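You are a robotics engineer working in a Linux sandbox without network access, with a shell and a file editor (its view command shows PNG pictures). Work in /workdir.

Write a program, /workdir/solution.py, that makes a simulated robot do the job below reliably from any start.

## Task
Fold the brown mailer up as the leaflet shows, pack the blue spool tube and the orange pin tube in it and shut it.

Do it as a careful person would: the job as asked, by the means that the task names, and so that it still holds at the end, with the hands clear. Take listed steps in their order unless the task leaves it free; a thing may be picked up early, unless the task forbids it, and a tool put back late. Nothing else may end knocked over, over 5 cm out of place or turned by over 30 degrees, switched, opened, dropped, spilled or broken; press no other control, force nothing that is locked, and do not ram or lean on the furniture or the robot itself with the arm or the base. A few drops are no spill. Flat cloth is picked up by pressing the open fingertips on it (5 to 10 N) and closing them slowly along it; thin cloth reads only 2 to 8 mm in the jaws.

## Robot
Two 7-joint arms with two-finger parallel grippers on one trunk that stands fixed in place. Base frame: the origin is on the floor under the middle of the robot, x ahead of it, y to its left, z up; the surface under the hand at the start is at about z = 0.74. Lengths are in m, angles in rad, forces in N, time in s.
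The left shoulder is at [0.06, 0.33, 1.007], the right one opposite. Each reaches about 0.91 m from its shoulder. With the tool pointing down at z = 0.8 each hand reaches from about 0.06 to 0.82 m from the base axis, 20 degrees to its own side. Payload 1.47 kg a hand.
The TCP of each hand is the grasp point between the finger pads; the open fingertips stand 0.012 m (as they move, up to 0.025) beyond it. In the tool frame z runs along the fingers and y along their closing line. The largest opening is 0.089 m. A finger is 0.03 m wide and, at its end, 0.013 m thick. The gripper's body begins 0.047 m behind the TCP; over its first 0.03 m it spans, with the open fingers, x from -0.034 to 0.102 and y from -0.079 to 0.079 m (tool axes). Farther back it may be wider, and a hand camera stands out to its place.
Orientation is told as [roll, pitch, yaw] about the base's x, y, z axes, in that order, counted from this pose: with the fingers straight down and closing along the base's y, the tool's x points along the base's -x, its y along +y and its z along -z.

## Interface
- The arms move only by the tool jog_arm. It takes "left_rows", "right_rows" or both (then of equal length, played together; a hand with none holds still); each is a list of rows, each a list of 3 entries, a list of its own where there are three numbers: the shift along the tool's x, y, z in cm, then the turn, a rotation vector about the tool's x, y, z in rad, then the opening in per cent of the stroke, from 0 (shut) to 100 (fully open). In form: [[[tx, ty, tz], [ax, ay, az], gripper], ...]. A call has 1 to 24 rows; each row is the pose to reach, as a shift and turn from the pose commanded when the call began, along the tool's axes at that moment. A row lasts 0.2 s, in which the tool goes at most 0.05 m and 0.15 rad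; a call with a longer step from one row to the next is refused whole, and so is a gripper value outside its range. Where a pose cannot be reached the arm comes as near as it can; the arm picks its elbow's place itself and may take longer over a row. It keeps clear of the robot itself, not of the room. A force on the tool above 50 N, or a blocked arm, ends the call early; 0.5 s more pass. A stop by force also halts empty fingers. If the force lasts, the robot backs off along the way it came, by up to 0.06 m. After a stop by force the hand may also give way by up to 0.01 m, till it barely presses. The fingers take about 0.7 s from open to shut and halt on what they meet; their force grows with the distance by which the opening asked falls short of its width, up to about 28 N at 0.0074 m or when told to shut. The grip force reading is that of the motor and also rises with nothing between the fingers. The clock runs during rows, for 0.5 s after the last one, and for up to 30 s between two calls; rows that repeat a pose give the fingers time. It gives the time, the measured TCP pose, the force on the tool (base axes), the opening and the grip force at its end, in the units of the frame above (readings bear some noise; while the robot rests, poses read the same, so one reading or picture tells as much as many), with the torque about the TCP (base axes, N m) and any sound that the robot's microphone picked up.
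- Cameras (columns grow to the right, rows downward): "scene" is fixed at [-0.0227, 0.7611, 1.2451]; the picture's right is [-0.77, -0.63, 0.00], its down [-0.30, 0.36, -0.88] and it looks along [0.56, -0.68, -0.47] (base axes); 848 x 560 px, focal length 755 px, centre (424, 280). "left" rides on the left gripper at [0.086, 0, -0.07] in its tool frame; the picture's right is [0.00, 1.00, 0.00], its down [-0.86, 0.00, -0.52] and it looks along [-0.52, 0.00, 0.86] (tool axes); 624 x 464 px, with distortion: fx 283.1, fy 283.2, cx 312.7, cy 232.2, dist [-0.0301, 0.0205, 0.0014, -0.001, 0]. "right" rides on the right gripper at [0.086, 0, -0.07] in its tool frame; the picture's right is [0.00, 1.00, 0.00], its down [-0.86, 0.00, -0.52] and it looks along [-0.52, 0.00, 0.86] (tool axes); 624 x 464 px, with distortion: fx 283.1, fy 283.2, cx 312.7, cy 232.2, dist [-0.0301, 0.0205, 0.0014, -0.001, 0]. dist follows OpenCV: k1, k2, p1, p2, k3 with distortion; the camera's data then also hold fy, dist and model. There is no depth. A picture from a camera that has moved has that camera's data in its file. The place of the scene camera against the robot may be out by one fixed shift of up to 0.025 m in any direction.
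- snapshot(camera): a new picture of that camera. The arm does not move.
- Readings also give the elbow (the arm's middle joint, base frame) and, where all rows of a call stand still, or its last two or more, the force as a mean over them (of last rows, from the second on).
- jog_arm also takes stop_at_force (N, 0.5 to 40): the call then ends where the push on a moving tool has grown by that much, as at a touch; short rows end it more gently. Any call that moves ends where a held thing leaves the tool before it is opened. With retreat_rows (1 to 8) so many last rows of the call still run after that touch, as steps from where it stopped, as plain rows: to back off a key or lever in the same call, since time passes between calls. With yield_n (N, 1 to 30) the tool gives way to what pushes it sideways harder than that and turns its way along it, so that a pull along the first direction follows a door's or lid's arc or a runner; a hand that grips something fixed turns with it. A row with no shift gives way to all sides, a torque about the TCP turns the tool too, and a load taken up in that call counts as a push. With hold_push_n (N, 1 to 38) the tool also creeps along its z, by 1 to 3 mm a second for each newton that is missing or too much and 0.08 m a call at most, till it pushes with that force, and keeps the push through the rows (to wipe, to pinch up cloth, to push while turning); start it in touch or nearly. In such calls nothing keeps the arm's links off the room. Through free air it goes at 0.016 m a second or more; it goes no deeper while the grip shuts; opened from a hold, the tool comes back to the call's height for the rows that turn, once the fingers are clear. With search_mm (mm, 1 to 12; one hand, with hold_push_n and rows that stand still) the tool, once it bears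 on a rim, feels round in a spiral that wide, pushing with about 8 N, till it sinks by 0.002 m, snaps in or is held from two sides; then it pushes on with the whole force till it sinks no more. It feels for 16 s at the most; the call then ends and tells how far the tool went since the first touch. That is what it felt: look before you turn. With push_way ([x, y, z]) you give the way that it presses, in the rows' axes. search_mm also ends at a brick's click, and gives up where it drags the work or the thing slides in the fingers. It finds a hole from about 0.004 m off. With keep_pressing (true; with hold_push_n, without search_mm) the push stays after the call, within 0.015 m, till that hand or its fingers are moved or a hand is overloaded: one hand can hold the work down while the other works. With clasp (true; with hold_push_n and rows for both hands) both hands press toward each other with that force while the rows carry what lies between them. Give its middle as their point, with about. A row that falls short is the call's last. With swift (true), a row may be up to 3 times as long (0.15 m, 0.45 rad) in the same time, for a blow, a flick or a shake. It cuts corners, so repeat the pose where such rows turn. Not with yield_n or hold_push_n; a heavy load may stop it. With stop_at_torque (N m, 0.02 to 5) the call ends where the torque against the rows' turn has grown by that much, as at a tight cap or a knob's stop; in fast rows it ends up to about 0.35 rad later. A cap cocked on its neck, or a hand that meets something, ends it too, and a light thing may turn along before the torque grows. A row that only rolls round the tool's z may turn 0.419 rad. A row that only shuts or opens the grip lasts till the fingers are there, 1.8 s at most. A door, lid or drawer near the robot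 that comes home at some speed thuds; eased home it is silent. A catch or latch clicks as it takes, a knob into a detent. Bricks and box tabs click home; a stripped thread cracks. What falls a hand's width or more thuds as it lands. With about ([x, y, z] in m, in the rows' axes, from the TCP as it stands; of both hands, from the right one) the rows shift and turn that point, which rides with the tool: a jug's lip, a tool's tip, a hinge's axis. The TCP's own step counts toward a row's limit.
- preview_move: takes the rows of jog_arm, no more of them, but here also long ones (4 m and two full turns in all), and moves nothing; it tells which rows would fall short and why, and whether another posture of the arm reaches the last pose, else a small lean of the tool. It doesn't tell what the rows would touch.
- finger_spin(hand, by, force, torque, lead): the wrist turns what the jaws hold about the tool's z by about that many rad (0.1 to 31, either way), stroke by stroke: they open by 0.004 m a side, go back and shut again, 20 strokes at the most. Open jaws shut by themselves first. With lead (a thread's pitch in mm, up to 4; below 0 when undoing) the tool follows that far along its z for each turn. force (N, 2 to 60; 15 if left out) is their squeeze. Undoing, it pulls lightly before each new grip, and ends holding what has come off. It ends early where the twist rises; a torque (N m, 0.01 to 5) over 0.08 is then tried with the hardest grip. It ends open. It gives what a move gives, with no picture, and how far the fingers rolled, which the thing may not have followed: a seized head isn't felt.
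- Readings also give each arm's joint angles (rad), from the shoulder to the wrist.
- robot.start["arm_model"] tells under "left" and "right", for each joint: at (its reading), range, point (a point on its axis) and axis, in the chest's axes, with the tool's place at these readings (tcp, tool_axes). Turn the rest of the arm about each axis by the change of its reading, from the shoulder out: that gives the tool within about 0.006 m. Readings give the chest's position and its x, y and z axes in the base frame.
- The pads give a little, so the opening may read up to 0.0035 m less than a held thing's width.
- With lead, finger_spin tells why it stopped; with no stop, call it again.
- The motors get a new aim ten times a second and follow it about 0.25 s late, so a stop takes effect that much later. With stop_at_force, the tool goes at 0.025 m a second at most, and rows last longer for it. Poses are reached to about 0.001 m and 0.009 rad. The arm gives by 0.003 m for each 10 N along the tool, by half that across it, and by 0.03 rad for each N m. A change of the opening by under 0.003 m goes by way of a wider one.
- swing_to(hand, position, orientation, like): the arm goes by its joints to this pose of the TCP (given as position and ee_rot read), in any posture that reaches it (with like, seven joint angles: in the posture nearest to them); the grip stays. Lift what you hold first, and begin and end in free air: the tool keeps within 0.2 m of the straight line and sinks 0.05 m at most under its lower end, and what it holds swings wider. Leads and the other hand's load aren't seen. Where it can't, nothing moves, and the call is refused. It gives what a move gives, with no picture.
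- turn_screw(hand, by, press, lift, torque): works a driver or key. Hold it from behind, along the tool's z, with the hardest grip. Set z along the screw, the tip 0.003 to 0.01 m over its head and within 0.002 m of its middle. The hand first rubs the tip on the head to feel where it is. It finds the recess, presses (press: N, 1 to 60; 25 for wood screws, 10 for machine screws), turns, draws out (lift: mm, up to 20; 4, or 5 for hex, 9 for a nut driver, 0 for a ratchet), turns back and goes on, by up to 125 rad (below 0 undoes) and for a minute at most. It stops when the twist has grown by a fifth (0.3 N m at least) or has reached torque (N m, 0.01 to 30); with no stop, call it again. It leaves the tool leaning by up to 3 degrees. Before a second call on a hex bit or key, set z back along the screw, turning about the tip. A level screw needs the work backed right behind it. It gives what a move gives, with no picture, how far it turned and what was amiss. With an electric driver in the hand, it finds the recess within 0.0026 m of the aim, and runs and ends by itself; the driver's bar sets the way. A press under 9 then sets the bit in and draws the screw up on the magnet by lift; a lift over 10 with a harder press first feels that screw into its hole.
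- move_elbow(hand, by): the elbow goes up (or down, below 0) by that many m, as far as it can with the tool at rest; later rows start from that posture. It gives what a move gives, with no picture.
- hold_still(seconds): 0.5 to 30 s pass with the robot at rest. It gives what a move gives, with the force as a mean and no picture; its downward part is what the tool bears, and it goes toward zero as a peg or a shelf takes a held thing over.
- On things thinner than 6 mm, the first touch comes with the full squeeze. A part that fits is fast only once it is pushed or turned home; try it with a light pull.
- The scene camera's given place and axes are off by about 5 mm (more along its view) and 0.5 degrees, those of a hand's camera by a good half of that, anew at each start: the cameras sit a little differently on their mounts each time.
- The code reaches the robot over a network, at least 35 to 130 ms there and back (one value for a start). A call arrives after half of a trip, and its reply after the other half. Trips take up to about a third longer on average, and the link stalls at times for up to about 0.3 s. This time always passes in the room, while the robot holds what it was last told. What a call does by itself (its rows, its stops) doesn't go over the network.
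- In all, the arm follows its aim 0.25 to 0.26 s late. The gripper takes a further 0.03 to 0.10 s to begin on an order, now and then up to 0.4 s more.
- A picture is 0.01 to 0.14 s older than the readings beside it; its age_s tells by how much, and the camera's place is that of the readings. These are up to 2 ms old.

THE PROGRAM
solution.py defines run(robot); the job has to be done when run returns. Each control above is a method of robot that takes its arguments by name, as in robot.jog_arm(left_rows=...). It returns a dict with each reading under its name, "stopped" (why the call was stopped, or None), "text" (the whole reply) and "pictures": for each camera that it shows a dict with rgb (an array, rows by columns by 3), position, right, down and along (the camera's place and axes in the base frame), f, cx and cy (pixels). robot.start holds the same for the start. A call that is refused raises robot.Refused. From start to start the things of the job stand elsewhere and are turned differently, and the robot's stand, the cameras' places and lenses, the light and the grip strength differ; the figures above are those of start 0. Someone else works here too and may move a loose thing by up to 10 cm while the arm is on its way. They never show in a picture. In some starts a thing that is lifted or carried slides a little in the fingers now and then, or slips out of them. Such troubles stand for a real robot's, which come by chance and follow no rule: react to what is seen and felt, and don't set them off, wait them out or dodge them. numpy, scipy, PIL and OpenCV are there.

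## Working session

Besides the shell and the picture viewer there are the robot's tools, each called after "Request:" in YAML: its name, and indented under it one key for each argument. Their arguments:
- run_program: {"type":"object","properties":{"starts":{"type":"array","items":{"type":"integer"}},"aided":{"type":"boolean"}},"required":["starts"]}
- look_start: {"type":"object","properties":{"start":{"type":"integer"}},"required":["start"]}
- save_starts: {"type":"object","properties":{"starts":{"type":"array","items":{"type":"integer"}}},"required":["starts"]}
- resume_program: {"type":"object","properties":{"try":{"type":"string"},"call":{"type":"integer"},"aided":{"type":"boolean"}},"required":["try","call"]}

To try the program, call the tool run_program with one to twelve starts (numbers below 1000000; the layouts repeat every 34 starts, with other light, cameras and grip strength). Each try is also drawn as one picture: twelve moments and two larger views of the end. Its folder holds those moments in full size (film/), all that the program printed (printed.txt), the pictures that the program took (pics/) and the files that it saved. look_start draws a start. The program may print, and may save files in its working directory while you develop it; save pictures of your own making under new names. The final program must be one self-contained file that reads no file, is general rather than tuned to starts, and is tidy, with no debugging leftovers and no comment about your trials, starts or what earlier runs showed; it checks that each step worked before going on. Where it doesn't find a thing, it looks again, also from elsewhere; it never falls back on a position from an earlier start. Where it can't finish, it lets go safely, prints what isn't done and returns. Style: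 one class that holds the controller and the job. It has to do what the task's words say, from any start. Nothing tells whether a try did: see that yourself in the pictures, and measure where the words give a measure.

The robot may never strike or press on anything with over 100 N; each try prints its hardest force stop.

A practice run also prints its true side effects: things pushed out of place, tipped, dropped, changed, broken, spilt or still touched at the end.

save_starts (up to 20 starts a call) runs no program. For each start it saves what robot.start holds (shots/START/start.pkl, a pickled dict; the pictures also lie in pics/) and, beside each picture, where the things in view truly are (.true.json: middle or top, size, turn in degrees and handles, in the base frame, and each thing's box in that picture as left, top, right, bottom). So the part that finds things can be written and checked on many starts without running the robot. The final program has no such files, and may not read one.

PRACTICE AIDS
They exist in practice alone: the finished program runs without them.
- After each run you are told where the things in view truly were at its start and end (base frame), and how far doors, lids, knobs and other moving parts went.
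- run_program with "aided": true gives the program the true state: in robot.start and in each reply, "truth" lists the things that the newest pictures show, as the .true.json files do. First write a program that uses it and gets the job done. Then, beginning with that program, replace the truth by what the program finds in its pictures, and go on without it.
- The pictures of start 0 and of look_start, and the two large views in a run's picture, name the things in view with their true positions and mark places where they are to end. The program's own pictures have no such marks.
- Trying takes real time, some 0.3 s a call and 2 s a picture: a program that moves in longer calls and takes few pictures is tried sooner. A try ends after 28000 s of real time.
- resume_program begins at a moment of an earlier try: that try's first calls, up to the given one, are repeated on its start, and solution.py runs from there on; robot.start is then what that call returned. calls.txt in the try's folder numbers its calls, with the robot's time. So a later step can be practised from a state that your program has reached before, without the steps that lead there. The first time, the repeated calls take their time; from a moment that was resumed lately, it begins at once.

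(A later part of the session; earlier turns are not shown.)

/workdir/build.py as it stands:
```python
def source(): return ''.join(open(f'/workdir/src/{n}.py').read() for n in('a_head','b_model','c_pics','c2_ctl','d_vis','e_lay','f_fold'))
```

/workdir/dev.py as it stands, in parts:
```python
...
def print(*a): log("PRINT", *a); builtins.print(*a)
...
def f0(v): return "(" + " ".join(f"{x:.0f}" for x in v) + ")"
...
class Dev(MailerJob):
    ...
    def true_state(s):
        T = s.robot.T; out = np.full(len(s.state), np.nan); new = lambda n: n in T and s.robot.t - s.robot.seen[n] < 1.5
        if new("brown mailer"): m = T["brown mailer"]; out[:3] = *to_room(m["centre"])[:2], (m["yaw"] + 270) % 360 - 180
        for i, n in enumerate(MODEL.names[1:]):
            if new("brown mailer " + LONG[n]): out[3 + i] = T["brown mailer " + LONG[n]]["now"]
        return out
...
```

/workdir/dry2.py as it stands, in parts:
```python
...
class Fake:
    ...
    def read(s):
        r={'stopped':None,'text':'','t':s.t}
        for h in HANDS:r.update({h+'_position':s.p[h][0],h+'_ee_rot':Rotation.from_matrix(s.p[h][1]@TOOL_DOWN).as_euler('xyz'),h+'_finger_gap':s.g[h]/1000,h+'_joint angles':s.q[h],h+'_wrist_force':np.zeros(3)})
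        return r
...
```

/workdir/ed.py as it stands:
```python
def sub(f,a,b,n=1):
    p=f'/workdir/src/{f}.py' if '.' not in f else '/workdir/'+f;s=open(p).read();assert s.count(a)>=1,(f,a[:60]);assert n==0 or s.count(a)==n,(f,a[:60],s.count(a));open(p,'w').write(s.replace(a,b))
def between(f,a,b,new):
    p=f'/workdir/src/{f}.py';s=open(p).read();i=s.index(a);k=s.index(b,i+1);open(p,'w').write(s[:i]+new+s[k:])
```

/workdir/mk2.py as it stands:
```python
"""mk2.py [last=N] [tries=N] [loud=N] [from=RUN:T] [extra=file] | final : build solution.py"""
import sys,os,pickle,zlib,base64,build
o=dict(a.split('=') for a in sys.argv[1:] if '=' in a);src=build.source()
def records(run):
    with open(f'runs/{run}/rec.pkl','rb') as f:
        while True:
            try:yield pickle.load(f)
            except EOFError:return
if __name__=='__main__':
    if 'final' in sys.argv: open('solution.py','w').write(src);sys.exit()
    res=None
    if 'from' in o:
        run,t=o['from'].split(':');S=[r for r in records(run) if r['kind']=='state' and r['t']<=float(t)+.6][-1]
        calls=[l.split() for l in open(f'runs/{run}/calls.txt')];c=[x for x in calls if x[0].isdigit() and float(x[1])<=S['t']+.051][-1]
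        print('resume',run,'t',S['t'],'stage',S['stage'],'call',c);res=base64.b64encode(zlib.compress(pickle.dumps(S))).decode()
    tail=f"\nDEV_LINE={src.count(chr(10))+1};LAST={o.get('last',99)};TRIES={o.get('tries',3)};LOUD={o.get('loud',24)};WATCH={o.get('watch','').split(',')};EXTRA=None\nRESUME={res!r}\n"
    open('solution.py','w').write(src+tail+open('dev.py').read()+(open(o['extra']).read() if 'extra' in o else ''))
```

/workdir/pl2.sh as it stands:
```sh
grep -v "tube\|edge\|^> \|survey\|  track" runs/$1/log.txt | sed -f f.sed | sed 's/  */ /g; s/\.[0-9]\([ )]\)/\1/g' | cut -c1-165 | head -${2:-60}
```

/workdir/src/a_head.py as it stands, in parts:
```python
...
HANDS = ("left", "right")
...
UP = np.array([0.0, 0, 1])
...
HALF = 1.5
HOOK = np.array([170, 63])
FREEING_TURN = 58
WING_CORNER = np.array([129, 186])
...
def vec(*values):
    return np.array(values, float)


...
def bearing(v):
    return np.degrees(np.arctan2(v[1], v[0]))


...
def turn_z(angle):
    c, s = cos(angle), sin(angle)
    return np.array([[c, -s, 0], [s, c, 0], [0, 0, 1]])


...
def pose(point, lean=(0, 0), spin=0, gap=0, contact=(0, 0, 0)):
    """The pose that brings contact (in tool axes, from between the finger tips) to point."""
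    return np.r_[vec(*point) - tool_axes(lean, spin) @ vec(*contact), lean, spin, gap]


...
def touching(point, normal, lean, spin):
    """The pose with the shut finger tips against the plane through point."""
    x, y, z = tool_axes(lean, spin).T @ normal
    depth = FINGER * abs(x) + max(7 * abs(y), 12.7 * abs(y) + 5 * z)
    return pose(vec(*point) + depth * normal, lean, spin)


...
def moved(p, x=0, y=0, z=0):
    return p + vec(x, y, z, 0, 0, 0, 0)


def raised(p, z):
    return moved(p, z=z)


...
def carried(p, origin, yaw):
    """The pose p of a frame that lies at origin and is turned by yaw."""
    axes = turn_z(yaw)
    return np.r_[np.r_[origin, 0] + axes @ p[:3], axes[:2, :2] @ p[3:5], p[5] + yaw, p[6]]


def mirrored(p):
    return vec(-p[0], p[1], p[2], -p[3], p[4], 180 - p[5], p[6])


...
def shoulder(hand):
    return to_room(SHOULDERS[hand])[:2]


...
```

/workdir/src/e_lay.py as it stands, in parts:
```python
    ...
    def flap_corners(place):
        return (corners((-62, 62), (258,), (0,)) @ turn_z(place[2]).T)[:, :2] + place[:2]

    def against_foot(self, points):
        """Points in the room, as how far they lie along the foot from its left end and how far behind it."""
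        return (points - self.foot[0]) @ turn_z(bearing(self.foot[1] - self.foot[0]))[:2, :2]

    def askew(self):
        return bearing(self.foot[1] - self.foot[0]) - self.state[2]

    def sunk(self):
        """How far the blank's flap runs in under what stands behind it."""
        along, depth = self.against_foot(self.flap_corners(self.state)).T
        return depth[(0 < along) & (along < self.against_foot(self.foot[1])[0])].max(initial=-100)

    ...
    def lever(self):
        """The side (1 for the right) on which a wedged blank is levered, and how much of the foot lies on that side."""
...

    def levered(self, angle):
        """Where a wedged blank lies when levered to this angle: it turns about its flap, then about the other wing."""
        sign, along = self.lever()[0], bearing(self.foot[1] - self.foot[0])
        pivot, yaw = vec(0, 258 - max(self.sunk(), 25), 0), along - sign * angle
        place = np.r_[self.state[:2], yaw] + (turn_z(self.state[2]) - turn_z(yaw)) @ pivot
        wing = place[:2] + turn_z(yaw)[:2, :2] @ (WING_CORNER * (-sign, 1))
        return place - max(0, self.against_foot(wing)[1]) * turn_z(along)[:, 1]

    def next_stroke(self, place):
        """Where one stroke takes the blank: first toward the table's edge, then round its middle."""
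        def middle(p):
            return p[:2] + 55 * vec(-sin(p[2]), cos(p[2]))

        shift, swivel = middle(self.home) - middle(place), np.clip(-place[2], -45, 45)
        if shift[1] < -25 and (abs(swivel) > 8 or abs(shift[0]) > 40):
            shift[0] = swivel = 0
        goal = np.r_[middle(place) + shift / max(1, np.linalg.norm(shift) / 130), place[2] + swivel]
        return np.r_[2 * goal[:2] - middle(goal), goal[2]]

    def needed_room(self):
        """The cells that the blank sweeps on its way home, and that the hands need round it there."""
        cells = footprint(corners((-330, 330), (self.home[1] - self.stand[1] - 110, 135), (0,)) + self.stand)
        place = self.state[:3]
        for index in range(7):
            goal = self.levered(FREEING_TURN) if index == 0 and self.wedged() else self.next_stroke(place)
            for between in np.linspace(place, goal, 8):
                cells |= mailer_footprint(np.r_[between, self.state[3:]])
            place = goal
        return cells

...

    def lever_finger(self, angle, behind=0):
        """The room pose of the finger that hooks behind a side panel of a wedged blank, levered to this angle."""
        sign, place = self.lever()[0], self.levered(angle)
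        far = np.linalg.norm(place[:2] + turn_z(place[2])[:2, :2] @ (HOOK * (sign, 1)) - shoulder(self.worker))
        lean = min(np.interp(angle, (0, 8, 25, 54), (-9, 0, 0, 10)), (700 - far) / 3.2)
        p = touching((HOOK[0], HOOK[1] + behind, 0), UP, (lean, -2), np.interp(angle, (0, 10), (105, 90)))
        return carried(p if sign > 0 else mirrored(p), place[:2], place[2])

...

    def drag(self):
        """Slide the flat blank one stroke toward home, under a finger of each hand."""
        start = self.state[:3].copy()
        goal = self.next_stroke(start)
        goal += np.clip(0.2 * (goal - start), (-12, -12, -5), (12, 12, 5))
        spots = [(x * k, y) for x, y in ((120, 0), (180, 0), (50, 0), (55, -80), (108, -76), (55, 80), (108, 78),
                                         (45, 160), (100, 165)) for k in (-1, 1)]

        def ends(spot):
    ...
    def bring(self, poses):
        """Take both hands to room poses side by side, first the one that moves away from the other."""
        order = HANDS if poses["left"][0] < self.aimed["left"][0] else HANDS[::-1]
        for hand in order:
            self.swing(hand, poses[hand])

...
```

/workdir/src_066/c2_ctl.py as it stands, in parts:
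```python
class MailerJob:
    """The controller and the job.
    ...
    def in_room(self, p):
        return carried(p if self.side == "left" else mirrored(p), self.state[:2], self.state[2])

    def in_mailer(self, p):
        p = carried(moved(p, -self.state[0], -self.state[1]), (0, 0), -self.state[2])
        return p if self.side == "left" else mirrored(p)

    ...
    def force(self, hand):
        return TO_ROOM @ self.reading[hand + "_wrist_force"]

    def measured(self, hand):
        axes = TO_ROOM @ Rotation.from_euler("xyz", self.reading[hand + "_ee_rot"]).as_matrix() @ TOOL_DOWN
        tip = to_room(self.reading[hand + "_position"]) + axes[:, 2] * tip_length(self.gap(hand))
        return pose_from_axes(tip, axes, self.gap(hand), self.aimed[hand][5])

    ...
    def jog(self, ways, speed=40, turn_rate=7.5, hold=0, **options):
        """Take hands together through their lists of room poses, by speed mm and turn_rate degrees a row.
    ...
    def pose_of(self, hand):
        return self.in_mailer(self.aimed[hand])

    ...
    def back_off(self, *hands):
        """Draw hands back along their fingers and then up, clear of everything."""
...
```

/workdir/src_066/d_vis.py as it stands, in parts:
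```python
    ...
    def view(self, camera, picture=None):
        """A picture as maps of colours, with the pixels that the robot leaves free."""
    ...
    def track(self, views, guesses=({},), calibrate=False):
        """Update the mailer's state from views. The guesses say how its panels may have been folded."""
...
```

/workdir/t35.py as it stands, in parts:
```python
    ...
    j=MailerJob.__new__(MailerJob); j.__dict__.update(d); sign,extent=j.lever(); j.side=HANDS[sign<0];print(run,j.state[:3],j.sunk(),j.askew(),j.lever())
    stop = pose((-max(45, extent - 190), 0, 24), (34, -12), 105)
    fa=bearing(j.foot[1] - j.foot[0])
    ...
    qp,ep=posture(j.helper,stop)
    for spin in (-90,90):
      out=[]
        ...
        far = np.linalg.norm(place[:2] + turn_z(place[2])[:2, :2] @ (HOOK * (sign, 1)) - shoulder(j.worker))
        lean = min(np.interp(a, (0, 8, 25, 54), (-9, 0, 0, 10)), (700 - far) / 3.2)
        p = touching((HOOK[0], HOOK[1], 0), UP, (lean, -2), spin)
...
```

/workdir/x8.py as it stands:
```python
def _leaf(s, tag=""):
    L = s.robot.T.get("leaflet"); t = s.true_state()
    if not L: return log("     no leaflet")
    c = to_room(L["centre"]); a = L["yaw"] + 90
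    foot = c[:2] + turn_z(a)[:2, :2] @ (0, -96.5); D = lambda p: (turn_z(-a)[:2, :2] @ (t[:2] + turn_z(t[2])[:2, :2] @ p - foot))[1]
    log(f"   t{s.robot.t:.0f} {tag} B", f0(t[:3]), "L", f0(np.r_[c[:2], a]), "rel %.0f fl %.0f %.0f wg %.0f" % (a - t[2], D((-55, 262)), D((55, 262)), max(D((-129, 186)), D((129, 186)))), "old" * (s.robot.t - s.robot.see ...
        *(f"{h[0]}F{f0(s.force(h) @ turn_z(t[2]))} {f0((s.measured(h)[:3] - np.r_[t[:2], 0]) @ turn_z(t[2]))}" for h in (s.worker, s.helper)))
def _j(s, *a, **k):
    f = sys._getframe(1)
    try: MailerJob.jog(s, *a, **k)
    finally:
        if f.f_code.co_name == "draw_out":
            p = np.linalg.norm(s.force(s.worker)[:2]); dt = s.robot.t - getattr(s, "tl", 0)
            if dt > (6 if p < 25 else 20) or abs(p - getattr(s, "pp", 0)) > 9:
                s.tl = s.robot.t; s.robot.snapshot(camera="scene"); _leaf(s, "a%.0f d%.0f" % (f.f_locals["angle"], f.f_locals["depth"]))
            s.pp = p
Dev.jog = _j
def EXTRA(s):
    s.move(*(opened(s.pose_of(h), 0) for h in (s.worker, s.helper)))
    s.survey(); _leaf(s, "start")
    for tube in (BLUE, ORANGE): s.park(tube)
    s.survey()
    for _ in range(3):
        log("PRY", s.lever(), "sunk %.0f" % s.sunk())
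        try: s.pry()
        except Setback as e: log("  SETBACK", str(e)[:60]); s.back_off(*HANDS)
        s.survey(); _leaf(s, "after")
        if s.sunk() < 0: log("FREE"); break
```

```bash
cd /workdir; cp -r src src_067; cat > e10.py <<'E'
from ed import *
between('e_lay','    def lever_finger(self','    def drag(self)','''    def lever_finger(self, place, behind=0):
        """The room pose of the finger that hooks behind the other hand's side panel, when the blank lies at place."""
        sign = 1 if self.side == "left" else -1
        far = np.linalg.norm(place[:2] + turn_z(place[2])[:2, :2] @ (HOOK * (sign, 1)) - shoulder(self.worker))
        p = touching((HOOK[0], HOOK[1] + behind, 0), UP, (min(0, (700 - far) / 3.2), -2), 90)
        return carried(p if sign > 0 else mirrored(p), place[:2], place[2])

    def pry(self):
        """Lever a wedged blank out: one hand holds back what has caught it, the other draws a side panel away."""
        sign, extent = self.lever()
        self.side = HANDS[sign < 0]
        short = np.clip(5 - self.against_foot(self.first_foot.mean(0))[1], 0, 30)
        stop = pose((-max(35, extent - 210), -short, 24), (34, -12), 105)
        stop = carried(stop if sign > 0 else mirrored(stop), self.foot[int(sign > 0)], bearing(self.foot[1] - self.foot[0]))
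        above = moved(self.in_mailer(self.lever_finger(self.state)), -70, -short, 110)
        self.bring({self.worker: self.in_room(above), self.helper: moved(stop, 0, -20, 90)})
        self.jog({self.helper: [moved(stop, y=-20), stop]}, speed=15, hold=1)
        self.track([self.view(self.worker), self.view("scene")])
        on, behind = self.lever_finger(self.state), self.lever_finger(self.state, 13)
        self.jog({self.worker: [raised(on, 40), raised(behind, 10)]}, hold=1)
        self.jog({self.worker: [raised(behind, -9)] * 2 + [raised(on, -9)]}, speed=6)
        if self.sunk() > 38:
            places = [self.levered(angle) for angle in np.arange(sign * self.askew(), 38, 5)]
            self.jog({self.worker: [raised(self.lever_finger(place), -9) for place in places]}, speed=50, turn_rate=8.5)
            self.state[:3] = places[-2]
        self.draw_out(stop)
        self.jog({hand: [moved(self.measured(hand), 0, y, 0), moved(self.measured(hand), 0, y, 20)]
                  for hand, y in ((self.worker, 3), (self.helper, -5))}, speed=10)
        self.back_off(self.helper, self.worker)

    def draw_out(self, stop):
        """Pull gently on a hooked blank, until it has turned far enough to be out or the finger has lost its edge."""
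        seen_at = np.zeros(3)
        for _ in range(500):
            finger = self.measured(self.worker)
            if np.linalg.norm(finger[:3] - seen_at) > 8:
                seen_at = finger[:3]
                self.track([self.view(self.worker), self.view("scene")])
                x, y = self.in_mailer(finger)[:2] - HOOK
                turned = bearing(self.in_mailer(stop)[:2] - WING_CORNER * (-1, 1))
                if abs(y) > 11 or turned > FREEING_TURN:
                    return
            _, pull, push = self.force(self.worker) @ turn_z(self.state[2])
            ahead = np.clip(0.7 * (np.interp(turned, (22, 30, 42), (24, 17, 13)) - pull), -4, 7)
            goal = moved(self.pose_of(self.worker), -np.clip(0.6 * x, -4, 8), -ahead, np.clip(0.45 * (push - 15), -3, 2))
            back = np.clip(0.8 * (stop - self.measured(self.helper))[:3], -6, 6)
            self.jog({self.worker: [np.r_[self.in_room(goal)[:3], self.lever_finger(self.state)[3:]]],
                      self.helper: [moved(self.aimed[self.helper], *back)]}, speed=8, hold=3)
            x = 0

''')
sub('a_head','HOOK = np.array([170, 63])','HOOK = np.array([160, 63])')
sub('a_head','FREEING_TURN = 58','FREEING_TURN = 53')
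E
PYTHONPATH=. python3 e10.py
sed -i 's/for spin in (-90,90)/for spin in (90,)/; s/lean = min(np.interp(a, (0, 8, 25, 54), (-9, 0, 0, 10)), /lean = min(0, /; s/-max(45, extent - 190)/-max(35, extent - 210)/' t35.py; python3 t35.py
python3 - <<'E'
s=open('/workdir/x8.py').read()
s=s.replace('''"a%.0f d%.0f" % (f.f_locals["angle"], f.f_locals["depth"])''','''"a%.0f" % f.f_locals["turned"]''').replace('s.robot.snapshot(camera="scene"); ','')
a=s.index('def _j');b=s.index('def EXTRA')
s=s[:a]+'''_rep = Dev.report
def _r(s, tag):
    f = sys._getframe(2)
    if f.f_code.co_name != "draw_out": return _rep(s, tag)
    s.n = getattr(s, "n", 0) + 1; t = s.true_state(); e = s.state[:3] - t[:3]
    if "turned" not in f.f_locals or s.n % 2 == 0 or f.f_locals["turned"] > 40: _leaf(s, "a%.0f" % f.f_locals.get("turned", 0) + (" err" + f0(e) if abs(e).max() > 3 else "") + (" bw%.0f" % t[4] if t[4] > 3 else ""))
Dev.report = _r
'''+s[b:]
open('/workdir/x8.py','w').write(s)
E
grep -n "def track" -A28 src/d_vis.py
```

```text
063_start0 [21, 44, 44, 63]
063_start0 [-123.19  454.92  -11.65] 43.27377871352365 7.553050707092545 (1, np.float64(249.2437382743594))
   90 0.7/e0 h20 A185 b104| 0.5/e0 h37 A221 b124| 0.3/e0 h63 A263 b149| 0.1/e0 h102 A310 b183| -0.1/e0 h142 A356 b213| -0.4/e0 h174 A399 b229| -0.6/e0 h192 A430 b231|
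063_start14 [16, 41]
063_start14 [ 28.89 491.67   2.12] 21.74048941551788 1.1106410038435803 (1, np.float64(279.9256701755626))
   90 0.8/e0 h31 A207 b115| 0.7/e0 h44 A220 b136| 0.5/e0 h66 A255 b153| 0.3/e0 h104 A295 b183| 0.1/e0 h146 A336 b213| -0.1/e0 h180 A376 b229| -0.3/e0 h199 A406 b231|
063_start22 [17, 40, 40, 58]
063_start22 [-183.2   483.44  -29.44] 42.678867819113165 19.956504806025194 (1, np.float64(207.76145427087167))
   90 0.6/e0 h18 A167 b113| 0.4/e0 h38 A203 b133| 0.2/e0 h57 A241 b151| -0.1/e0 h91 A287 b183| -0.3/e0 h126 A334 b213| -0.6/e0 h155 A376 b229| -0.8/e0 h171 A407 b231|
063_start56 [21, 44, 44, 64]
063_start56 [-178.44  482.99  -28.78] 42.05723428243693 18.89848818996495 (1, np.float64(211.14069545988752))
   90 0.6/e0 h17 A169 b113| 0.4/e0 h39 A205 b133| 0.2/e0 h58 A243 b151| -0.1/e0 h91 A290 b183| -0.3/e0 h128 A336 b213| -0.6/e0 h157 A379 b229| -0.8/e0 h173 A409 b231|
94:    def track(self, views, guesses=({},), calibrate=False):
95-        """Update the mailer's state from views. The guesses say how its panels may have been folded."""
96-        last = self.state.copy()
97-        bent = abs(last[3:]) > 6
98-        bent[self.panel("lid") - 1] |= self.fold("back") > 60
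99-        last[3:] *= bent
100-        slack = np.r_[10, 10, 4, np.where(bent, 5, 1.5)]
101-        slack[[self.panel(name) + 2 for name in guesses[0]]] = 20
102-
103-        def variants(state):
104-            states = np.tile(state, (len(guesses), 1))
105-            for variant, guess in zip(states, guesses):
106-                variant[[self.panel(name) + 2 for name in guess]] = list(guess.values())
107-            return states
108-
109-        for lost in (False, True):
110-            fits = [self.fit(views, self.search(views, state, (130, 130, 40), (26, 26, 13)) if lost else state, slack)
111-                    for state in variants(last)]
112-            rough = max(fits, key=lambda fit: fit.score).state
113-            fits = [self.fit(views, state, slack, reaches=(4, 3, 2, 2)) for state in variants(rough)] + fits
114-            top = max(fit.score for fit in fits)
115-            best = next(fit for fit in fits if fit.score > top - 2)
116-            if best.share > 0.6:
117-                self.state = (self.fit(views, best.state, slack, True) if calibrate else best).state
118-                return
119-        raise Setback("the mailer is not to be seen")
120-
121-    def look(self, *hands, guesses=({},), calibrate=False):
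122-        """Find the mailer with these hands' cameras, each from its own side, and from higher up if that fails."""
```

```bash
cd /workdir; python3 mk2.py last=1 extra=x8.py loud=46; python3 -c "import ast;ast.parse(open('/workdir/solution.py').read())"; cat x8.py | tail -20
```

```text
    log(f"   t{s.robot.t:.0f} {tag} B", f0(t[:3]), "L", f0(np.r_[c[:2], a]), "rel %.0f fl %.0f %.0f wg %.0f" % (a - t[2], D((-55, 262)), D((55, 262)), max(D((-129, 186)), D((129, 186)))), "old" * (s.robot.t - s.robot.seen["leaflet"] > .1),
        *(f"{h[0]}F{f0(s.force(h) @ turn_z(t[2]))} {f0((s.measured(h)[:3] - np.r_[t[:2], 0]) @ turn_z(t[2]))}" for h in (s.worker, s.helper)))
_rep = Dev.report
def _r(s, tag):
    f = sys._getframe(2)
    if f.f_code.co_name != "draw_out": return _rep(s, tag)
    s.n = getattr(s, "n", 0) + 1; t = s.true_state(); e = s.state[:3] - t[:3]
    if "turned" not in f.f_locals or s.n % 2 == 0 or f.f_locals["turned"] > 40: _leaf(s, "a%.0f" % f.f_locals.get("turned", 0) + (" err" + f0(e) if abs(e).max() > 3 else "") + (" bw%.0f" % t[4] if t[4] > 3 else ""))
Dev.report = _r
def EXTRA(s):
    s.move(*(opened(s.pose_of(h), 0) for h in (s.worker, s.helper)))
    s.survey(); _leaf(s, "start")
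    for tube in (BLUE, ORANGE): s.park(tube)
    s.survey()
    for _ in range(3):
        log("PRY", s.lever(), "sunk %.0f" % s.sunk())
        try: s.pry()
        except Setback as e: log("  SETBACK", str(e)[:60]); s.back_off(*HANDS)
        s.survey(); _leaf(s, "after")
        if s.sunk() < 0: log("FREE"); break
```

Request:
run_program:
  starts: [0,14,22]
  aided: true

```text
start 0: the program ran to its end; ended at 257 s after 181 calls; force stops 1, the hardest at 50 N; side effects: none; picture: runs/068_start0/film.png
truly, at the start (base frame, m): brown mailer middle [0.44, 0.126, 0.742], turned -102.0 degrees; blue spool tube middle [0.382, 0.394, 0.753], turned 134.0 degrees; brown mailer inside top [0.444, 0.125, 0.743], turned -102.0 degrees; orange pin tube middle [0.481, -0.125, 0.753], turned 177.0 degrees; brown mailer left inner wall middle [0.478, 0.305, 0.742], turned to 0.1 degrees (shut 90.0, open 0.0); brown mailer left wall top middle [0.471, 0.273, 0.742], turned to -0.2 degrees (shut 90.0, open 0.0); brown mailer right inner wall middle [0.403, -0.053, 0.742], turned to 0.1 degrees (shut 90.0, open 0.0); brown mailer left outer wall middle [0.464, 0.241, 0.742], turned to -0.4 degrees (shut 90.0, open 0.0); brown mailer right wall top middle [0.409, -0.022, 0.742], turned to 0.1 degrees (shut 90.0, open 0.0); brown mailer right back ear middle [0.496, 0.004, 0.742], turned to 0.8 degrees (shut 90.0, open 0.0); brown mailer right outer wall middle [0.416, 0.01, 0.741], turned to 0.4 degrees (shut 90.0, open 0.0); brown mailer left front ear middle [0.384, 0.247, 0.742], turned to -0.0 degrees (shut 90.0, open 0.0); brown mailer left back ear middle [0.54, 0.215, 0.742], turned to -0.0 degrees (shut 90.0, open 0.0); brown mailer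 right lid wing middle [0.577, -0.004, 0.742], turned to 0.5 degrees (shut 90.0, open 0.0); brown mailer right front ear middle [0.34, 0.037, 0.742], turned to 0.6 degrees (shut 90.0, open 0.0); brown mailer back wall middle [0.52, 0.109, 0.742], turned to -0.0 degrees (shut 90.0, open 0.0)
truly, at the end (base frame, m): brown mailer middle [0.371, 0.372, 0.743], turned -135.0 degrees; blue spool tube middle [0.409, 0.544, 0.753], turned -180.0 degrees; brown mailer inside top [0.374, 0.369, 0.744], turned -135.0 degrees; orange pin tube middle [0.48, -0.345, 0.753], turned 179.0 degrees; brown mailer lid middle [0.485, 0.258, 0.743], turned to 0.1 degrees (shut 90.0, open 0.0); brown mailer back wall middle [0.429, 0.314, 0.743], turned to -0.2 degrees (shut 90.0, open 0.0); brown mailer tuck flap middle [0.538, 0.204, 0.743], turned to 1.2 degrees (shut 90.0, open 0.0); brown mailer left lid wing middle [0.554, 0.327, 0.743], turned to -2.1 degrees (shut 90.0, open 0.0); brown mailer right lid wing middle [0.415, 0.188, 0.742], turned to 0.9 degrees (shut 90.0, open 0.0); leaflet middle [0.645, 0.122, 0.873], turned -102.0 degrees; brown mailer left back ear middle [0.504, 0.391, 0.744], turned to 0.0 degrees (shut 90.0, open 0.0); brown mailer right back ear middle [0.351, 0.24, 0.742], turned to 1.0 degrees (shut 90.0, open 0.0); brown mailer left outer wall middle [0.455, 0.455, 0.744], turned to -0.4 degrees (shut 90.0, open 0.0); brown mailer right outer wall middle [0.288, 0.289, 0.741], turned to 0.7 degrees (shut 90.0, open 0.0); brown mailer left wall top middle [0.478, 0.478, 0.745], turned to -0.2 degrees (shut 90.0, open 0.0); brown mailer right wall top middle [0.264, 0.265, 0.741], turned to 0.1 degrees (shut 90.0, open 0.0)
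truly, parts that move: brown mailer left inner wall turns from 90 (shut) to 0 (open) degrees: 0.1 at the start, 0.1 to 0.3 on the way, 0.2 at the end; brown mailer left wall top turns from 90 (shut) to 0 (open) degrees: -0.2 at the start, -0.3 to 0.1 on the way, -0.2 at the end; brown mailer right inner wall turns from 90 (shut) to 0 (open) degrees: 0.1 at the start, -0.2 to 0.2 on the way, 0.1 at the end; brown mailer left outer wall turns from 90 (shut) to 0 (open) degrees: -0.4 at the start, -0.6 to 0.2 on the way, -0.4 at the end; brown mailer right wall top turns from 90 (shut) to 0 (open) degrees: 0.1 at the start, -0.1 to 0.8 on the way, 0.1 at the end; brown mailer right back ear turns from 90 (shut) to 0 (open) degrees: 0.8 at the start, 0.7 to 1.3 on the way, 1 at the end; brown mailer right outer wall turns from 90 (shut) to 0 (open) degrees: 0.4 at the start, -0.2 to 1.9 on the way, 0.7 at the end; brown mailer left front ear turns from 90 (shut) to 0 (open) degrees: -0 at the start, -0 to 0.1 on the way, 0.1 at the end

start 14: the program ran to its end; ended at 494 s after 368 calls; force stops 0; side effects: sample box right inner is still touched; picture: runs/068_start14/film.png
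truly, at the start (base frame, m): brown mailer middle [0.492, -0.027, 0.742], turned -88.0 degrees; blue spool tube middle [0.482, 0.264, 0.753], turned 66.0 degrees; brown mailer inside top [0.496, -0.027, 0.744], turned -88.0 degrees; orange pin tube middle [0.416, -0.441, 0.753], turned 117.0 degrees; brown mailer left inner wall middle [0.485, 0.155, 0.742], turned to 0.1 degrees (shut 90.0, open 0.0); brown mailer left wall top middle [0.487, 0.123, 0.742], turned to 0.1 degrees (shut 90.0, open 0.0); brown mailer left front ear middle [0.409, 0.077, 0.742], turned to 1.2 degrees (shut 90.0, open 0.0); brown mailer left outer wall middle [0.488, 0.09, 0.742], turned to 0.8 degrees (shut 90.0, open 0.0); brown mailer left back ear middle [0.568, 0.083, 0.742], turned to 0.6 degrees (shut 90.0, open 0.0); brown mailer front wall middle [0.412, -0.031, 0.742], turned to -0.0 degrees (shut 90.0, open 0.0); brown mailer left lid wing middle [0.649, 0.077, 0.742], turned to 0.6 degrees (shut 90.0, open 0.0); brown mailer back wall middle [0.574, -0.024, 0.742], turned to -0.0 degrees (shut 90.0, open 0.0); brown mailer right front ear middle [0.417, -0.138, 0.743], turned to -0.0 degrees (shut 90.0, open 0.0); brown mailer right inner wall middle [0.5, -0.21, 0.744], turned to -0.0 degrees (shut 90.0, open 0.0); brown mailer right wall top middle [0.498, -0.178, 0.743], turned to -0.1 degrees (shut 90.0, open 0.0); brown mailer right outer wall middle [0.497, -0.145, 0.743], turned to -0.4 degrees (shut 90.0, open 0.0)
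truly, at the end (base frame, m): brown mailer middle [0.284, 0.027, 0.742], turned -117.0 degrees; blue spool tube middle [0.479, 0.425, 0.753], turned 180.0 degrees; brown mailer inside top [0.288, 0.026, 0.743], turned -117.0 degrees; orange pin tube middle [0.416, -0.441, 0.753], turned 117.0 degrees; brown mailer tuck flap middle [0.495, -0.08, 0.742], turned to 1.1 degrees (shut 90.0, open 0.0); brown mailer lid middle [0.427, -0.046, 0.742], turned to 0.3 degrees (shut 90.0, open 0.0); brown mailer right lid wing middle [0.383, -0.133, 0.743], turned to 0.9 degrees (shut 90.0, open 0.0); brown mailer left inner wall middle [0.367, 0.19, 0.742], turned to 0.4 degrees (shut 90.0, open 0.0); brown mailer left back ear middle [0.404, 0.087, 0.742], turned to 0.8 degrees (shut 90.0, open 0.0); brown mailer left wall top middle [0.353, 0.162, 0.742], turned to 0.3 degrees (shut 90.0, open 0.0); brown mailer left lid wing middle [0.472, 0.042, 0.742], turned to 0.6 degrees (shut 90.0, open 0.0); brown mailer left outer wall middle [0.338, 0.132, 0.742], turned to 0.3 degrees (shut 90.0, open 0.0); brown mailer back wall middle [0.357, -0.01, 0.742], turned to -0.6 degrees (shut 90.0, open 0.0); brown mailer right back ear middle [0.306, -0.105, 0.743], turned to 0.3 degrees (shut 90.0, open 0.0); leaflet middle [0.73, -0.039, 0.873], turned -57.0 degrees; brown mailer left front ear middle [0.262, 0.159, 0.741], turned to 0.4 degrees (shut 90.0, open 0.0)
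truly, parts that move: brown mailer left inner wall turns from 90 (shut) to 0 (open) degrees: 0.1 at the start, 0.1 to 0.4 on the way, 0.4 at the end; brown mailer left wall top turns from 90 (shut) to 0 (open) degrees: 0.1 at the start, 0.1 to 0.4 on the way, 0.3 at the end; brown mailer left front ear turns from 90 (shut) to 0 (open) degrees: 1.2 at the start, 0.4 to 1.2 on the way, 0.4 at the end; brown mailer left outer wall turns from 90 (shut) to 0 (open) degrees: 0.8 at the start, 0.3 to 0.8 on the way, 0.3 at the end; brown mailer left back ear turns from 90 (shut) to 0 (open) degrees: 0.6 at the start, 0.5 to 2.9 on the way, 0.8 at the end; brown mailer front wall turns from 90 (shut) to 0 (open) degrees: -0 at the start, -0.1 to -0 on the way, -0.1 at the end; brown mailer left lid wing turns from 90 (shut) to 0 (open) degrees: 0.6 at the start, 0.2 to 1.7 on the way, 0.6 at the end; brown mailer back wall turns from 90 (shut) to 0 (open) degrees: -0 at the start, -0.7 to 2.3 on the way, -0.6 at the end
CRASH 6, in run
    EXTRA(job) if EXTRA else job.run()
    ~~~~~^^^^^
  File "solution.py", line 1904, in EXTRA
    s.survey(); _leaf(s, "after")
    ~~~~~~~~^^
  File "solution.py", line 886, in survey
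    raise Unfinished("no flat blank is to be seen")
<run_path>.Unfinished: no flat blank is to be seen

start 22: the program ran to its end; ended at 208 s after 165 calls; force stops 0; side effects: none; picture: runs/068_start22/film.png
truly, at the start (base frame, m): brown mailer middle [0.474, 0.183, 0.742], turned -119.0 degrees; blue spool tube middle [0.413, 0.409, 0.753], turned -59.0 degrees; brown mailer inside top [0.477, 0.181, 0.744], turned -119.0 degrees; orange pin tube middle [0.483, -0.335, 0.753], turned -20.0 degrees; brown mailer right back ear middle [0.491, 0.051, 0.742], turned to 0.9 degrees (shut 90.0, open 0.0); brown mailer right lid wing middle [0.566, 0.019, 0.742], turned to 0.6 degrees (shut 90.0, open 0.0); brown mailer right inner wall middle [0.385, 0.023, 0.742], turned to 0.1 degrees (shut 90.0, open 0.0); brown mailer right wall top middle [0.4, 0.051, 0.742], turned to 0.1 degrees (shut 90.0, open 0.0); brown mailer right outer wall middle [0.416, 0.08, 0.742], turned to 0.7 degrees (shut 90.0, open 0.0); brown mailer back wall middle [0.545, 0.144, 0.742], turned to -0.0 degrees (shut 90.0, open 0.0); brown mailer lid middle [0.614, 0.105, 0.743], turned to 0.2 degrees (shut 90.0, open 0.0); brown mailer right front ear middle [0.352, 0.128, 0.742], turned to 0.8 degrees (shut 90.0, open 0.0); brown mailer tuck flap middle [0.68, 0.069, 0.744], turned to 1.7 degrees (shut 90.0, open 0.0); brown mailer front wall middle [0.403, 0.222, 0.742], turned to -0.0 degrees (shut 90.0, open 0.0); leaflet middle [0.782, 0.045, 0.873], turned -101.0 degrees; brown mailer left front ear middle [0.456, 0.316, 0.743], turned to -0.0 degrees (shut 90.0, open 0.0)
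truly, at the end (base frame, m): brown mailer middle [0.471, 0.419, 0.742], turned -147.0 degrees; blue spool tube middle [0.456, 0.557, 0.753], turned 32.0 degrees; brown mailer inside top [0.473, 0.416, 0.744], turned -147.0 degrees; orange pin tube middle [0.48, -0.346, 0.753], turned 0.0 degrees; brown mailer right lid wing middle [0.477, 0.231, 0.742], turned to 0.9 degrees (shut 90.0, open 0.0); brown mailer right back ear middle [0.425, 0.294, 0.742], turned to 0.9 degrees (shut 90.0, open 0.0); brown mailer lid middle [0.559, 0.285, 0.743], turned to 0.4 degrees (shut 90.0, open 0.0); brown mailer back wall middle [0.515, 0.351, 0.743], turned to -0.1 degrees (shut 90.0, open 0.0); brown mailer tuck flap middle [0.6, 0.222, 0.744], turned to 0.8 degrees (shut 90.0, open 0.0); brown mailer right outer wall middle [0.372, 0.355, 0.742], turned to 0.6 degrees (shut 90.0, open 0.0); leaflet middle [0.673, 0.135, 0.873], turned -120.0 degrees; brown mailer right wall top middle [0.345, 0.337, 0.741], turned to 0.0 degrees (shut 90.0, open 0.0); brown mailer right inner wall middle [0.318, 0.319, 0.742], turned to 0.1 degrees (shut 90.0, open 0.0); brown mailer left lid wing middle [0.641, 0.339, 0.743], turned to -1.1 degrees (shut 90.0, open 0.0); brown mailer left back ear middle [0.605, 0.412, 0.744], turned to -0.0 degrees (shut 90.0, open 0.0); brown mailer right front ear middle [0.338, 0.427, 0.742], turned to 0.8 degrees (shut 90.0, open 0.0)
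truly, parts that move: brown mailer right back ear turns from 90 (shut) to 0 (open) degrees: 0.9 at the start, 0.7 to 1.2 on the way, 0.9 at the end; brown mailer right lid wing turns from 90 (shut) to 0 (open) degrees: 0.6 at the start, 0.6 to 1.1 on the way, 0.9 at the end; brown mailer right inner wall turns from 90 (shut) to 0 (open) degrees: 0.1 at the start, 0 to 0.7 on the way, 0.1 at the end; brown mailer right wall top turns from 90 (shut) to 0 (open) degrees: 0.1 at the start, -0.3 to 0.3 on the way, 0 at the end; brown mailer right outer wall turns from 90 (shut) to 0 (open) degrees: 0.7 at the start, -0.1 to 1.7 on the way, 0.6 at the end; brown mailer back wall turns from 90 (shut) to 0 (open) degrees: -0 at the start, -0.3 to 0.4 on the way, -0.1 at the end; brown mailer lid turns from 90 (shut) to 0 (open) degrees: 0.2 at the start, -0.1 to 0.9 on the way, 0.4 at the end; brown mailer right front ear turns from 90 (shut) to 0 (open) degrees: 0.8 at the start, 0.5 to 1.1 on the way, 0.8 at the end
```

```bash
cd /workdir; for s in 0 14 22; do echo "## $s"; sh pl2.sh 068_start$s 42; done
```

```text
## 0
 no leaflet
PRY (1, np.float64(246.13894696094877)) sunk 46
 102 pry:1043 lF(1 1 2) g0 rF(0 0 -1) g0 row 8 (left hand): 50 N 
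 SETBACK row 8 (left hand): the force on the tool passed i
 t127 after B (-116 460 -4) L (-32 764 -4) rel 0 fl 49 49 wg -27 old lF(-0 -1 -1) (-155 9 220) rF(-1 -0 0) (145 31 220)
PRY (1, np.float64(267.41562473790566)) sunk 46
 t144 a0 B (-233 443 -31) L (-53 758 -1) rel 30 fl 33 -22 wg 4 lF(1 10 11) (166 63 1) rF(1 -2 3) (182 357 26)
 t147 a30 B (-239 440 -32) L (-55 757 -1) rel 31 fl 29 -27 wg 2 lF(1 12 14) (165 63 1) rF(1 -7 8) (178 365 25)
 t158 a33 B (-252 436 -35) L (-59 756 0) rel 35 fl 23 -40 wg 3 lF(1 12 14) (164 65 1) rF(2 -3 2) (169 387 24)
 t166 a34 B (-266 419 -33) L (-85 748 3) rel 36 fl 22 -43 wg 4 lF(1 9 16) (164 65 1) rF(2 -2 4) (184 403 24)
 t176 a35 B (-286 411 -33) L (-105 742 4) rel 37 fl 21 -45 wg 5 lF(-0 8 17) (171 63 1) rF(-1 -0 -0) (196 420 23)
 t184 a37 B (-314 410 -35) L (-117 730 0) rel 35 fl 23 -40 wg 3 lF(2 8 15) (177 62 1) rF(-0 0 -1) (203 443 25)
 t189 a39 B (-324 407 -37) L (-119 721 -1) rel 36 fl 23 -41 wg 5 lF(8 6 18) (168 65 1) rF(0 0 0) (195 459 24)
 t193 a40 B (-332 403 -38) L (-120 713 -3) rel 35 fl 22 -41 wg 2 lF(2 8 15) (163 65 1) rF(1 -0 0) (190 471 24)
 t198 a42 B (-338 398 -39) L (-120 702 -4) rel 35 fl 24 -39 wg 4 lF(1 8 15) (162 64 1) rF(-1 -0 -0) (184 481 24)
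 t203 a44 B (-343 394 -40) L (-121 695 -5) rel 35 fl 23 -40 wg 4 lF(1 9 16) (161 65 1) rF(-0 -0 -0) (177 491 24)
 t207 a45 B (-347 390 -40) L (-121 688 -6) rel 34 fl 24 -37 wg 3 lF(-1 8 14) (160 62 1) rF(1 0 -1) (177 497 24)
 t214 a46 B (-354 385 -42) L (-121 675 -8) rel 34 fl 25 -37 wg 3 lF(0 8 14) (161 65 1) rF(-1 -1 0) (162 511 24)
 t219 a48 B (-360 380 -43) L (-121 663 -9) rel 34 fl 28 -34 wg 6 lF(-1 7 15) (161 64 1) rF(-0 0 0) (154 521 25)
 t223 a50 B (-365 377 -44) L (-121 655 -11) rel 33 fl 27 -33 wg 3 lF(-0 7 13) (161 64 1) rF(0 0 0) (146 530 23)
 t228 a51 B (-372 372 -45) L (-122 644 -12) rel 33 fl 28 -32 wg 5 lF(-0 8 13) (162 63 0) rF(-1 0 -0) (138 541 24)
 t256 after B (-372 371 -45) L (-122 645 -12) rel 33 fl 26 -34 wg 3 lF(-1 -1 -0) (-5 149 220) rF(0 -0 0) (207 361 220)
FREE
== end t=256 real=582
## 14
 no leaflet
PRY (1, np.float64(279.78912503789917)) sunk 22
 t76 a0 B (31 495 3) L (70 829 4) rel 1 fl 29 27 wg -46 lF(-1 5 8) (161 67 1) rF(-0 1 0) (212 230 24)
 t81 a8 B (31 489 3) L (69 824 4) rel 1 fl 28 26 wg -47 lF(2 18 12) (161 64 2) rF(-1 -9 3) (211 235 25)
 t113 a10 B (31 474 3) L (66 815 7) rel 4 fl 28 20 wg -43 lF(2 23 17) (161 63 2) rF(-0 -12 8) (213 252 24)
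 t143 a13 B (31 458 2) L (62 803 11) rel 9 fl 31 14 wg -32 lF(1 23 15) (160 64 1) rF(1 -15 11) (209 271 24)
 t167 a16 B (32 442 2) L (60 793 14) rel 12 fl 30 8 wg -29 lF(-0 22 16) (160 63 1) rF(-1 -15 10) (209 287 24)
 t185 a19 B (31 427 1) L (58 784 17) rel 16 fl 30 -0 wg -23 lF(-1 22 17) (161 63 1) rF(1 -13 10) (205 305 24)
 t197 a22 B (29 411 -1) L (55 775 21) rel 22 fl 30 -12 wg -13 lF(-1 20 15) (161 65 1) rF(1 -13 10) (196 329 24)
 t208 a25 B (28 398 -2) L (55 766 23) rel 25 fl 29 -17 wg -9 lF(-3 17 17) (161 63 1) rF(2 -9 8) (191 345 24)
 t221 a29 B (26 384 -4) L (54 757 26) rel 30 fl 28 -27 wg -1 lF(-2 15 17) (161 64 1) rF(1 -6 5) (179 365 24)
 t244 a32 B (25 372 -5) L (53 750 28) rel 33 fl 26 -34 wg 2 lF(-1 16 14) (161 63 1) rF(2 -7 5) (173 380 24)
 t301 a35 B (22 359 -6) L (51 743 30) rel 36 fl 23 -42 wg 5 lF(-1 15 15) (162 62 1) rF(1 -6 2) (168 397 24)
 t360 a37 B (17 346 -8) L (47 737 31) rel 39 fl 15 -54 wg 3 lF(-1 14 16) (162 64 1) rF(1 -4 1) (158 416 24)
 t408 a40 B (14 334 -9) L (45 731 33) rel 42 fl 12 -62 wg 5 lF(-1 14 15) (162 63 1) rF(1 -4 4) (151 431 24)
 TRACK FAILED
 t426 a42 err(1 5 1) B (12 328 -10) L (44 728 34) rel 44 fl 9 -67 wg 6 lF(-0 12 15) (160 63 1) rF(3 -5 4) (144 440 24)
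 SETBACK the mailer is not to be seen
Traceback (most recent call last):
 File "solution.py", line 1876, in run
 EXTRA(job) if EXTRA else job.run()
 ~~~~~^^^^^
 File "solution.py", line 1904, in EXTRA
 raise Unfinished("no flat blank is to be seen")
<run_path>.Unfinished: no flat blank is to be seen

== end t=493 real=843
## 22
 t16 start B (-183 482 -30) L (-45 782 -11) rel 19 fl 41 5 wg -6 old lF(0 0 -0) (-75 -45 220) rF(-1 -0 -1) (185 104 220)
PRY (1, np.float64(211.9428248803143)) sunk 48
 t96 a0 B (-249 477 -38) L (-61 772 -8) rel 30 fl 33 -22 wg 4 lF(2 8 13) (168 65 1) rF(1 -3 2) (170 349 24)
 t100 a28 B (-257 475 -38) L (-65 770 -8) rel 30 fl 32 -23 wg 3 lF(2 12 14) (167 63 1) rF(0 -6 4) (173 354 24)
 t109 a31 B (-271 480 -42) L (-63 773 -8) rel 34 fl 25 -36 wg 4 lF(2 14 12) (167 64 1) rF(0 -7 4) (163 375 24)
 t116 a34 B (-287 480 -44) L (-72 773 -8) rel 36 fl 21 -44 wg 3 lF(3 11 14) (166 66 1) rF(2 -4 4) (160 390 24)
 t123 a35 B (-305 477 -44) L (-89 773 -7) rel 37 fl 19 -47 wg 3 lF(2 10 12) (167 64 1) rF(0 -3 0) (172 406 24)
 t131 a36 B (-327 471 -44) L (-108 760 -9) rel 35 fl 23 -40 wg 3 lF(4 7 16) (168 63 1) rF(0 1 0) (183 424 24)
 t138 a39 B (-344 468 -46) L (-112 743 -13) rel 33 fl 26 -34 wg 3 lF(4 9 17) (165 64 1) rF(0 -1 0) (178 445 23)
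 t142 a40 B (-352 466 -47) L (-114 734 -15) rel 32 fl 27 -31 wg 2 lF(3 8 14) (163 64 1) rF(-0 0 -0) (174 455 23)
 t147 a42 B (-359 465 -48) L (-117 726 -16) rel 32 fl 30 -28 wg 5 lF(2 10 15) (163 64 1) rF(0 1 -1) (170 464 24)
 t152 a43 B (-368 464 -49) L (-119 716 -18) rel 31 fl 33 -24 wg 6 lF(0 9 14) (163 64 1) rF(-0 0 -0) (168 474 23)
 t157 a44 B (-375 463 -50) L (-121 708 -20) rel 30 fl 34 -21 wg 5 lF(1 7 16) (164 64 1) rF(1 -1 0) (162 483 24)
 t161 a46 B (-384 462 -51) L (-124 699 -22) rel 29 fl 35 -18 wg 5 lF(1 8 14) (165 63 1) rF(-0 1 -0) (159 493 23)
 t164 a47 B (-391 464 -52) L (-126 694 -24) rel 28 fl 36 -16 wg 3 lF(2 8 15) (165 63 1) rF(1 -0 0) (157 501 24)
 t169 a48 B (-400 465 -54) L (-129 686 -26) rel 28 fl 36 -15 wg 4 lF(1 7 13) (166 64 1) rF(0 -0 0) (145 512 24)
 t173 a50 B (-407 468 -55) L (-130 682 -27) rel 28 fl 37 -14 wg 5 lF(0 8 14) (167 63 1) rF(-0 1 0) (143 519 24)
 t177 a51 B (-414 470 -57) L (-133 678 -29) rel 28 fl 36 -16 wg 3 lF(2 9 16) (166 64 1) rF(1 -0 -0) (130 528 24)
 t180 a53 B (-422 473 -58) L (-135 673 -30) rel 28 fl 37 -15 wg 5 lF(3 6 13) (166 63 1) rF(-0 -0 0) (128 536 24)
 t207 after B (-419 471 -57) L (-135 673 -30) rel 27 fl 38 -12 wg 4 lF(1 -0 1) (74 130 220) rF(0 -0 -0) (237 381 220)
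FREE
== end t=207 real=488
```

```bash
cd /workdir; cat > e10.py <<'E'
from ed import *
between('e_lay','    def levered(self','    def next_stroke','''    def levered(self, angles):
        """Where a wedged blank lies when levered to these angles: it turns about its flap, then about the other wing."""
        sign, along = self.lever()[0], bearing(self.foot[1] - self.foot[0])
        pivot, places = vec(0, 258 - max(self.sunk(), 25), 0), []
        for yaw in along - sign * vec(*angles):
            place = np.r_[self.state[:2], yaw] + (turn_z(self.state[2]) - turn_z(yaw)) @ pivot
            wing = place[:2] + turn_z(yaw)[:2, :2] @ (WING_CORNER * (-sign, 1))
            places.append(place - max(0, self.against_foot(wing)[1]) * turn_z(along)[:, 1])
        return np.array(places)

''')
sub('e_lay','goal = self.levered(FREEING_TURN) if','goal = self.levered([FREEING_TURN + 5])[0] if')
between('e_lay','    def lever_finger(self','    def drag(self)','''    def lever_finger(self, place, behind=0):
        """The room pose of the finger that hooks behind the other hand's side panel, when the blank lies at place."""
        sign = 1 if self.side == "left" else -1
        far = np.linalg.norm(place[:2] + turn_z(place[2])[:2, :2] @ (HOOK * (sign, 1)) - shoulder(self.worker))
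        p = touching((HOOK[0], HOOK[1] + behind, 0), UP, (min(0, (700 - far) / 3.2), -2), 90)
        return carried(p if sign > 0 else mirrored(p), place[:2], place[2])

    def pry(self):
        """Lever a wedged blank out: one hand holds back what has caught it, the other draws a side panel away."""
        sign, extent = self.lever()
        self.side = HANDS[sign < 0]
        short = np.clip(5 - self.against_foot(self.first_foot.mean(0))[1], 0, 30)
        stop = pose((-max(35, extent - 200), -short, 24), (36, -12), 105)
        stop = carried(stop if sign > 0 else mirrored(stop), self.foot[int(sign > 0)], bearing(self.foot[1] - self.foot[0]))
        above = moved(self.in_mailer(self.lever_finger(self.state)), -70, -short, 110)
        self.bring({self.worker: self.in_room(above), self.helper: moved(stop, 0, -20, 90)})
        self.jog({self.helper: [moved(stop, y=-20), stop]}, speed=15, hold=1)
        self.track([self.view(self.worker), self.view("scene")])
        on, behind = self.lever_finger(self.state), self.lever_finger(self.state, 13)
        self.jog({self.worker: [raised(on, 40), raised(behind, 10)]}, hold=1)
        self.jog({self.worker: [raised(behind, -9)] * 2 + [raised(on, -9)]}, speed=6)
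        way = self.levered(np.arange(sign * self.askew(), 80, 0.2))
        index = max(0, len(way) - 220) if self.sunk() > 38 else 0
        if index > 25:
            self.jog({self.worker: [raised(self.lever_finger(place), -9) for place in way[index::-25][::-1]]},
                     speed=50, turn_rate=8.5)
            self.state[:3] = way[index - 25]
        self.draw_out(way, index, stop)
        self.jog({hand: [moved(self.measured(hand), 0, y, 0), moved(self.measured(hand), 0, y, 20)]
                  for hand, y in ((self.worker, 3), (self.helper, -5))}, speed=10)
        self.back_off(self.helper, self.worker)

    def draw_out(self, way, index, stop):
        """Lever a hooked blank on along a way of places with a bounded pull, until it is out or the finger slips.

        What has caught the blank drifts along its own foot meanwhile, and both hands follow it.
        """
        along = turn_z(bearing(self.foot[1] - self.foot[0]))[:, 0]
        seen_at, depth = np.zeros(3), 9
        for _ in range(500):
            finger = self.measured(self.worker)
            if np.linalg.norm(finger[:3] - seen_at) > 9:
                seen_at = finger[:3]
                self.track([self.view(self.worker), self.view("scene")])
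                planned = way[abs(way[:, 2] - self.state[2]).argmin()]
                drift = along * (along[:2] @ (self.flap_corners(self.state) - self.flap_corners(planned)).mean(0))
                turned = bearing(self.in_mailer(self.measured(self.helper))[:2] - WING_CORNER * (-1, 1))
                if abs(self.in_mailer(finger)[1] - HOOK[1]) > 11 or turned > FREEING_TURN:
                    return
            _, pull, push = self.force(self.worker) @ turn_z(self.state[2])
            index += int(np.clip(0.7 * (np.interp(turned, (22, 30, 42), (26, 18, 15)) - pull), -4, 6))
            if index >= len(way):
                return
            depth = np.clip(depth + 0.45 * (15 - push), 7, 36)
            goal = np.r_[self.lever_finger(way[max(0, index)] + drift)[:3] - depth * UP, self.lever_finger(self.state)[3:]]
            back = np.clip(0.8 * (stop[:3] + drift - self.measured(self.helper)[:3]), -8, 8)
            self.jog({self.worker: [goal], self.helper: [moved(self.aimed[self.helper], *back)]}, speed=10, hold=3)

''')
sub('a_head','HOOK = np.array([160, 63])','HOOK = np.array([162, 63])')
E
PYTHONPATH=. python3 e10.py; python3 mk2.py last=1 extra=x8.py loud=46; python3 - <<'E'
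import build,numpy as np
exec(build.source())
from mk2 import records
np.set_printoptions(precision=1,suppress=True,linewidth=200)
for run in ('068_start0','068_start14'):
    d=[r for r in records(run) if r['kind']=='state' and r['d'].get('foot') is not None and r['t']<90][-1]['d']
    j=MailerJob.__new__(MailerJob); j.__dict__.update(d); sign=j.lever()[0]; j.side=HANDS[sign<0]
    way=j.levered(np.arange(sign*j.askew(),80,.2)); i=len(way)-220; print(j.askew(),way[i::-25][::-1].tolist().__len__(),way[i],way[0]); print([j.lever_finger(p)[:2].round() for p in way[::50]])
E
```

```text
7.671477391718469 6 [-221.4  456.2  -40.1] [-123.5  454.8  -11.7]
[array([ 48., 484.]), array([ 14., 460.]), array([-24., 424.]), array([-63., 396.]), array([-103.,  376.]), array([-143.,  365.]), array([-180.,  363.]), array([-215.,  371.])]
1.0785892269998527 8 [-104.3  495.7  -32.9] [ 29.  492.    2.1]
[array([189., 561.]), array([158., 534.]), array([122., 513.]), array([ 85., 477.]), array([ 46., 446.]), array([  7., 424.]), array([-33., 412.]), array([-70., 409.])]
```

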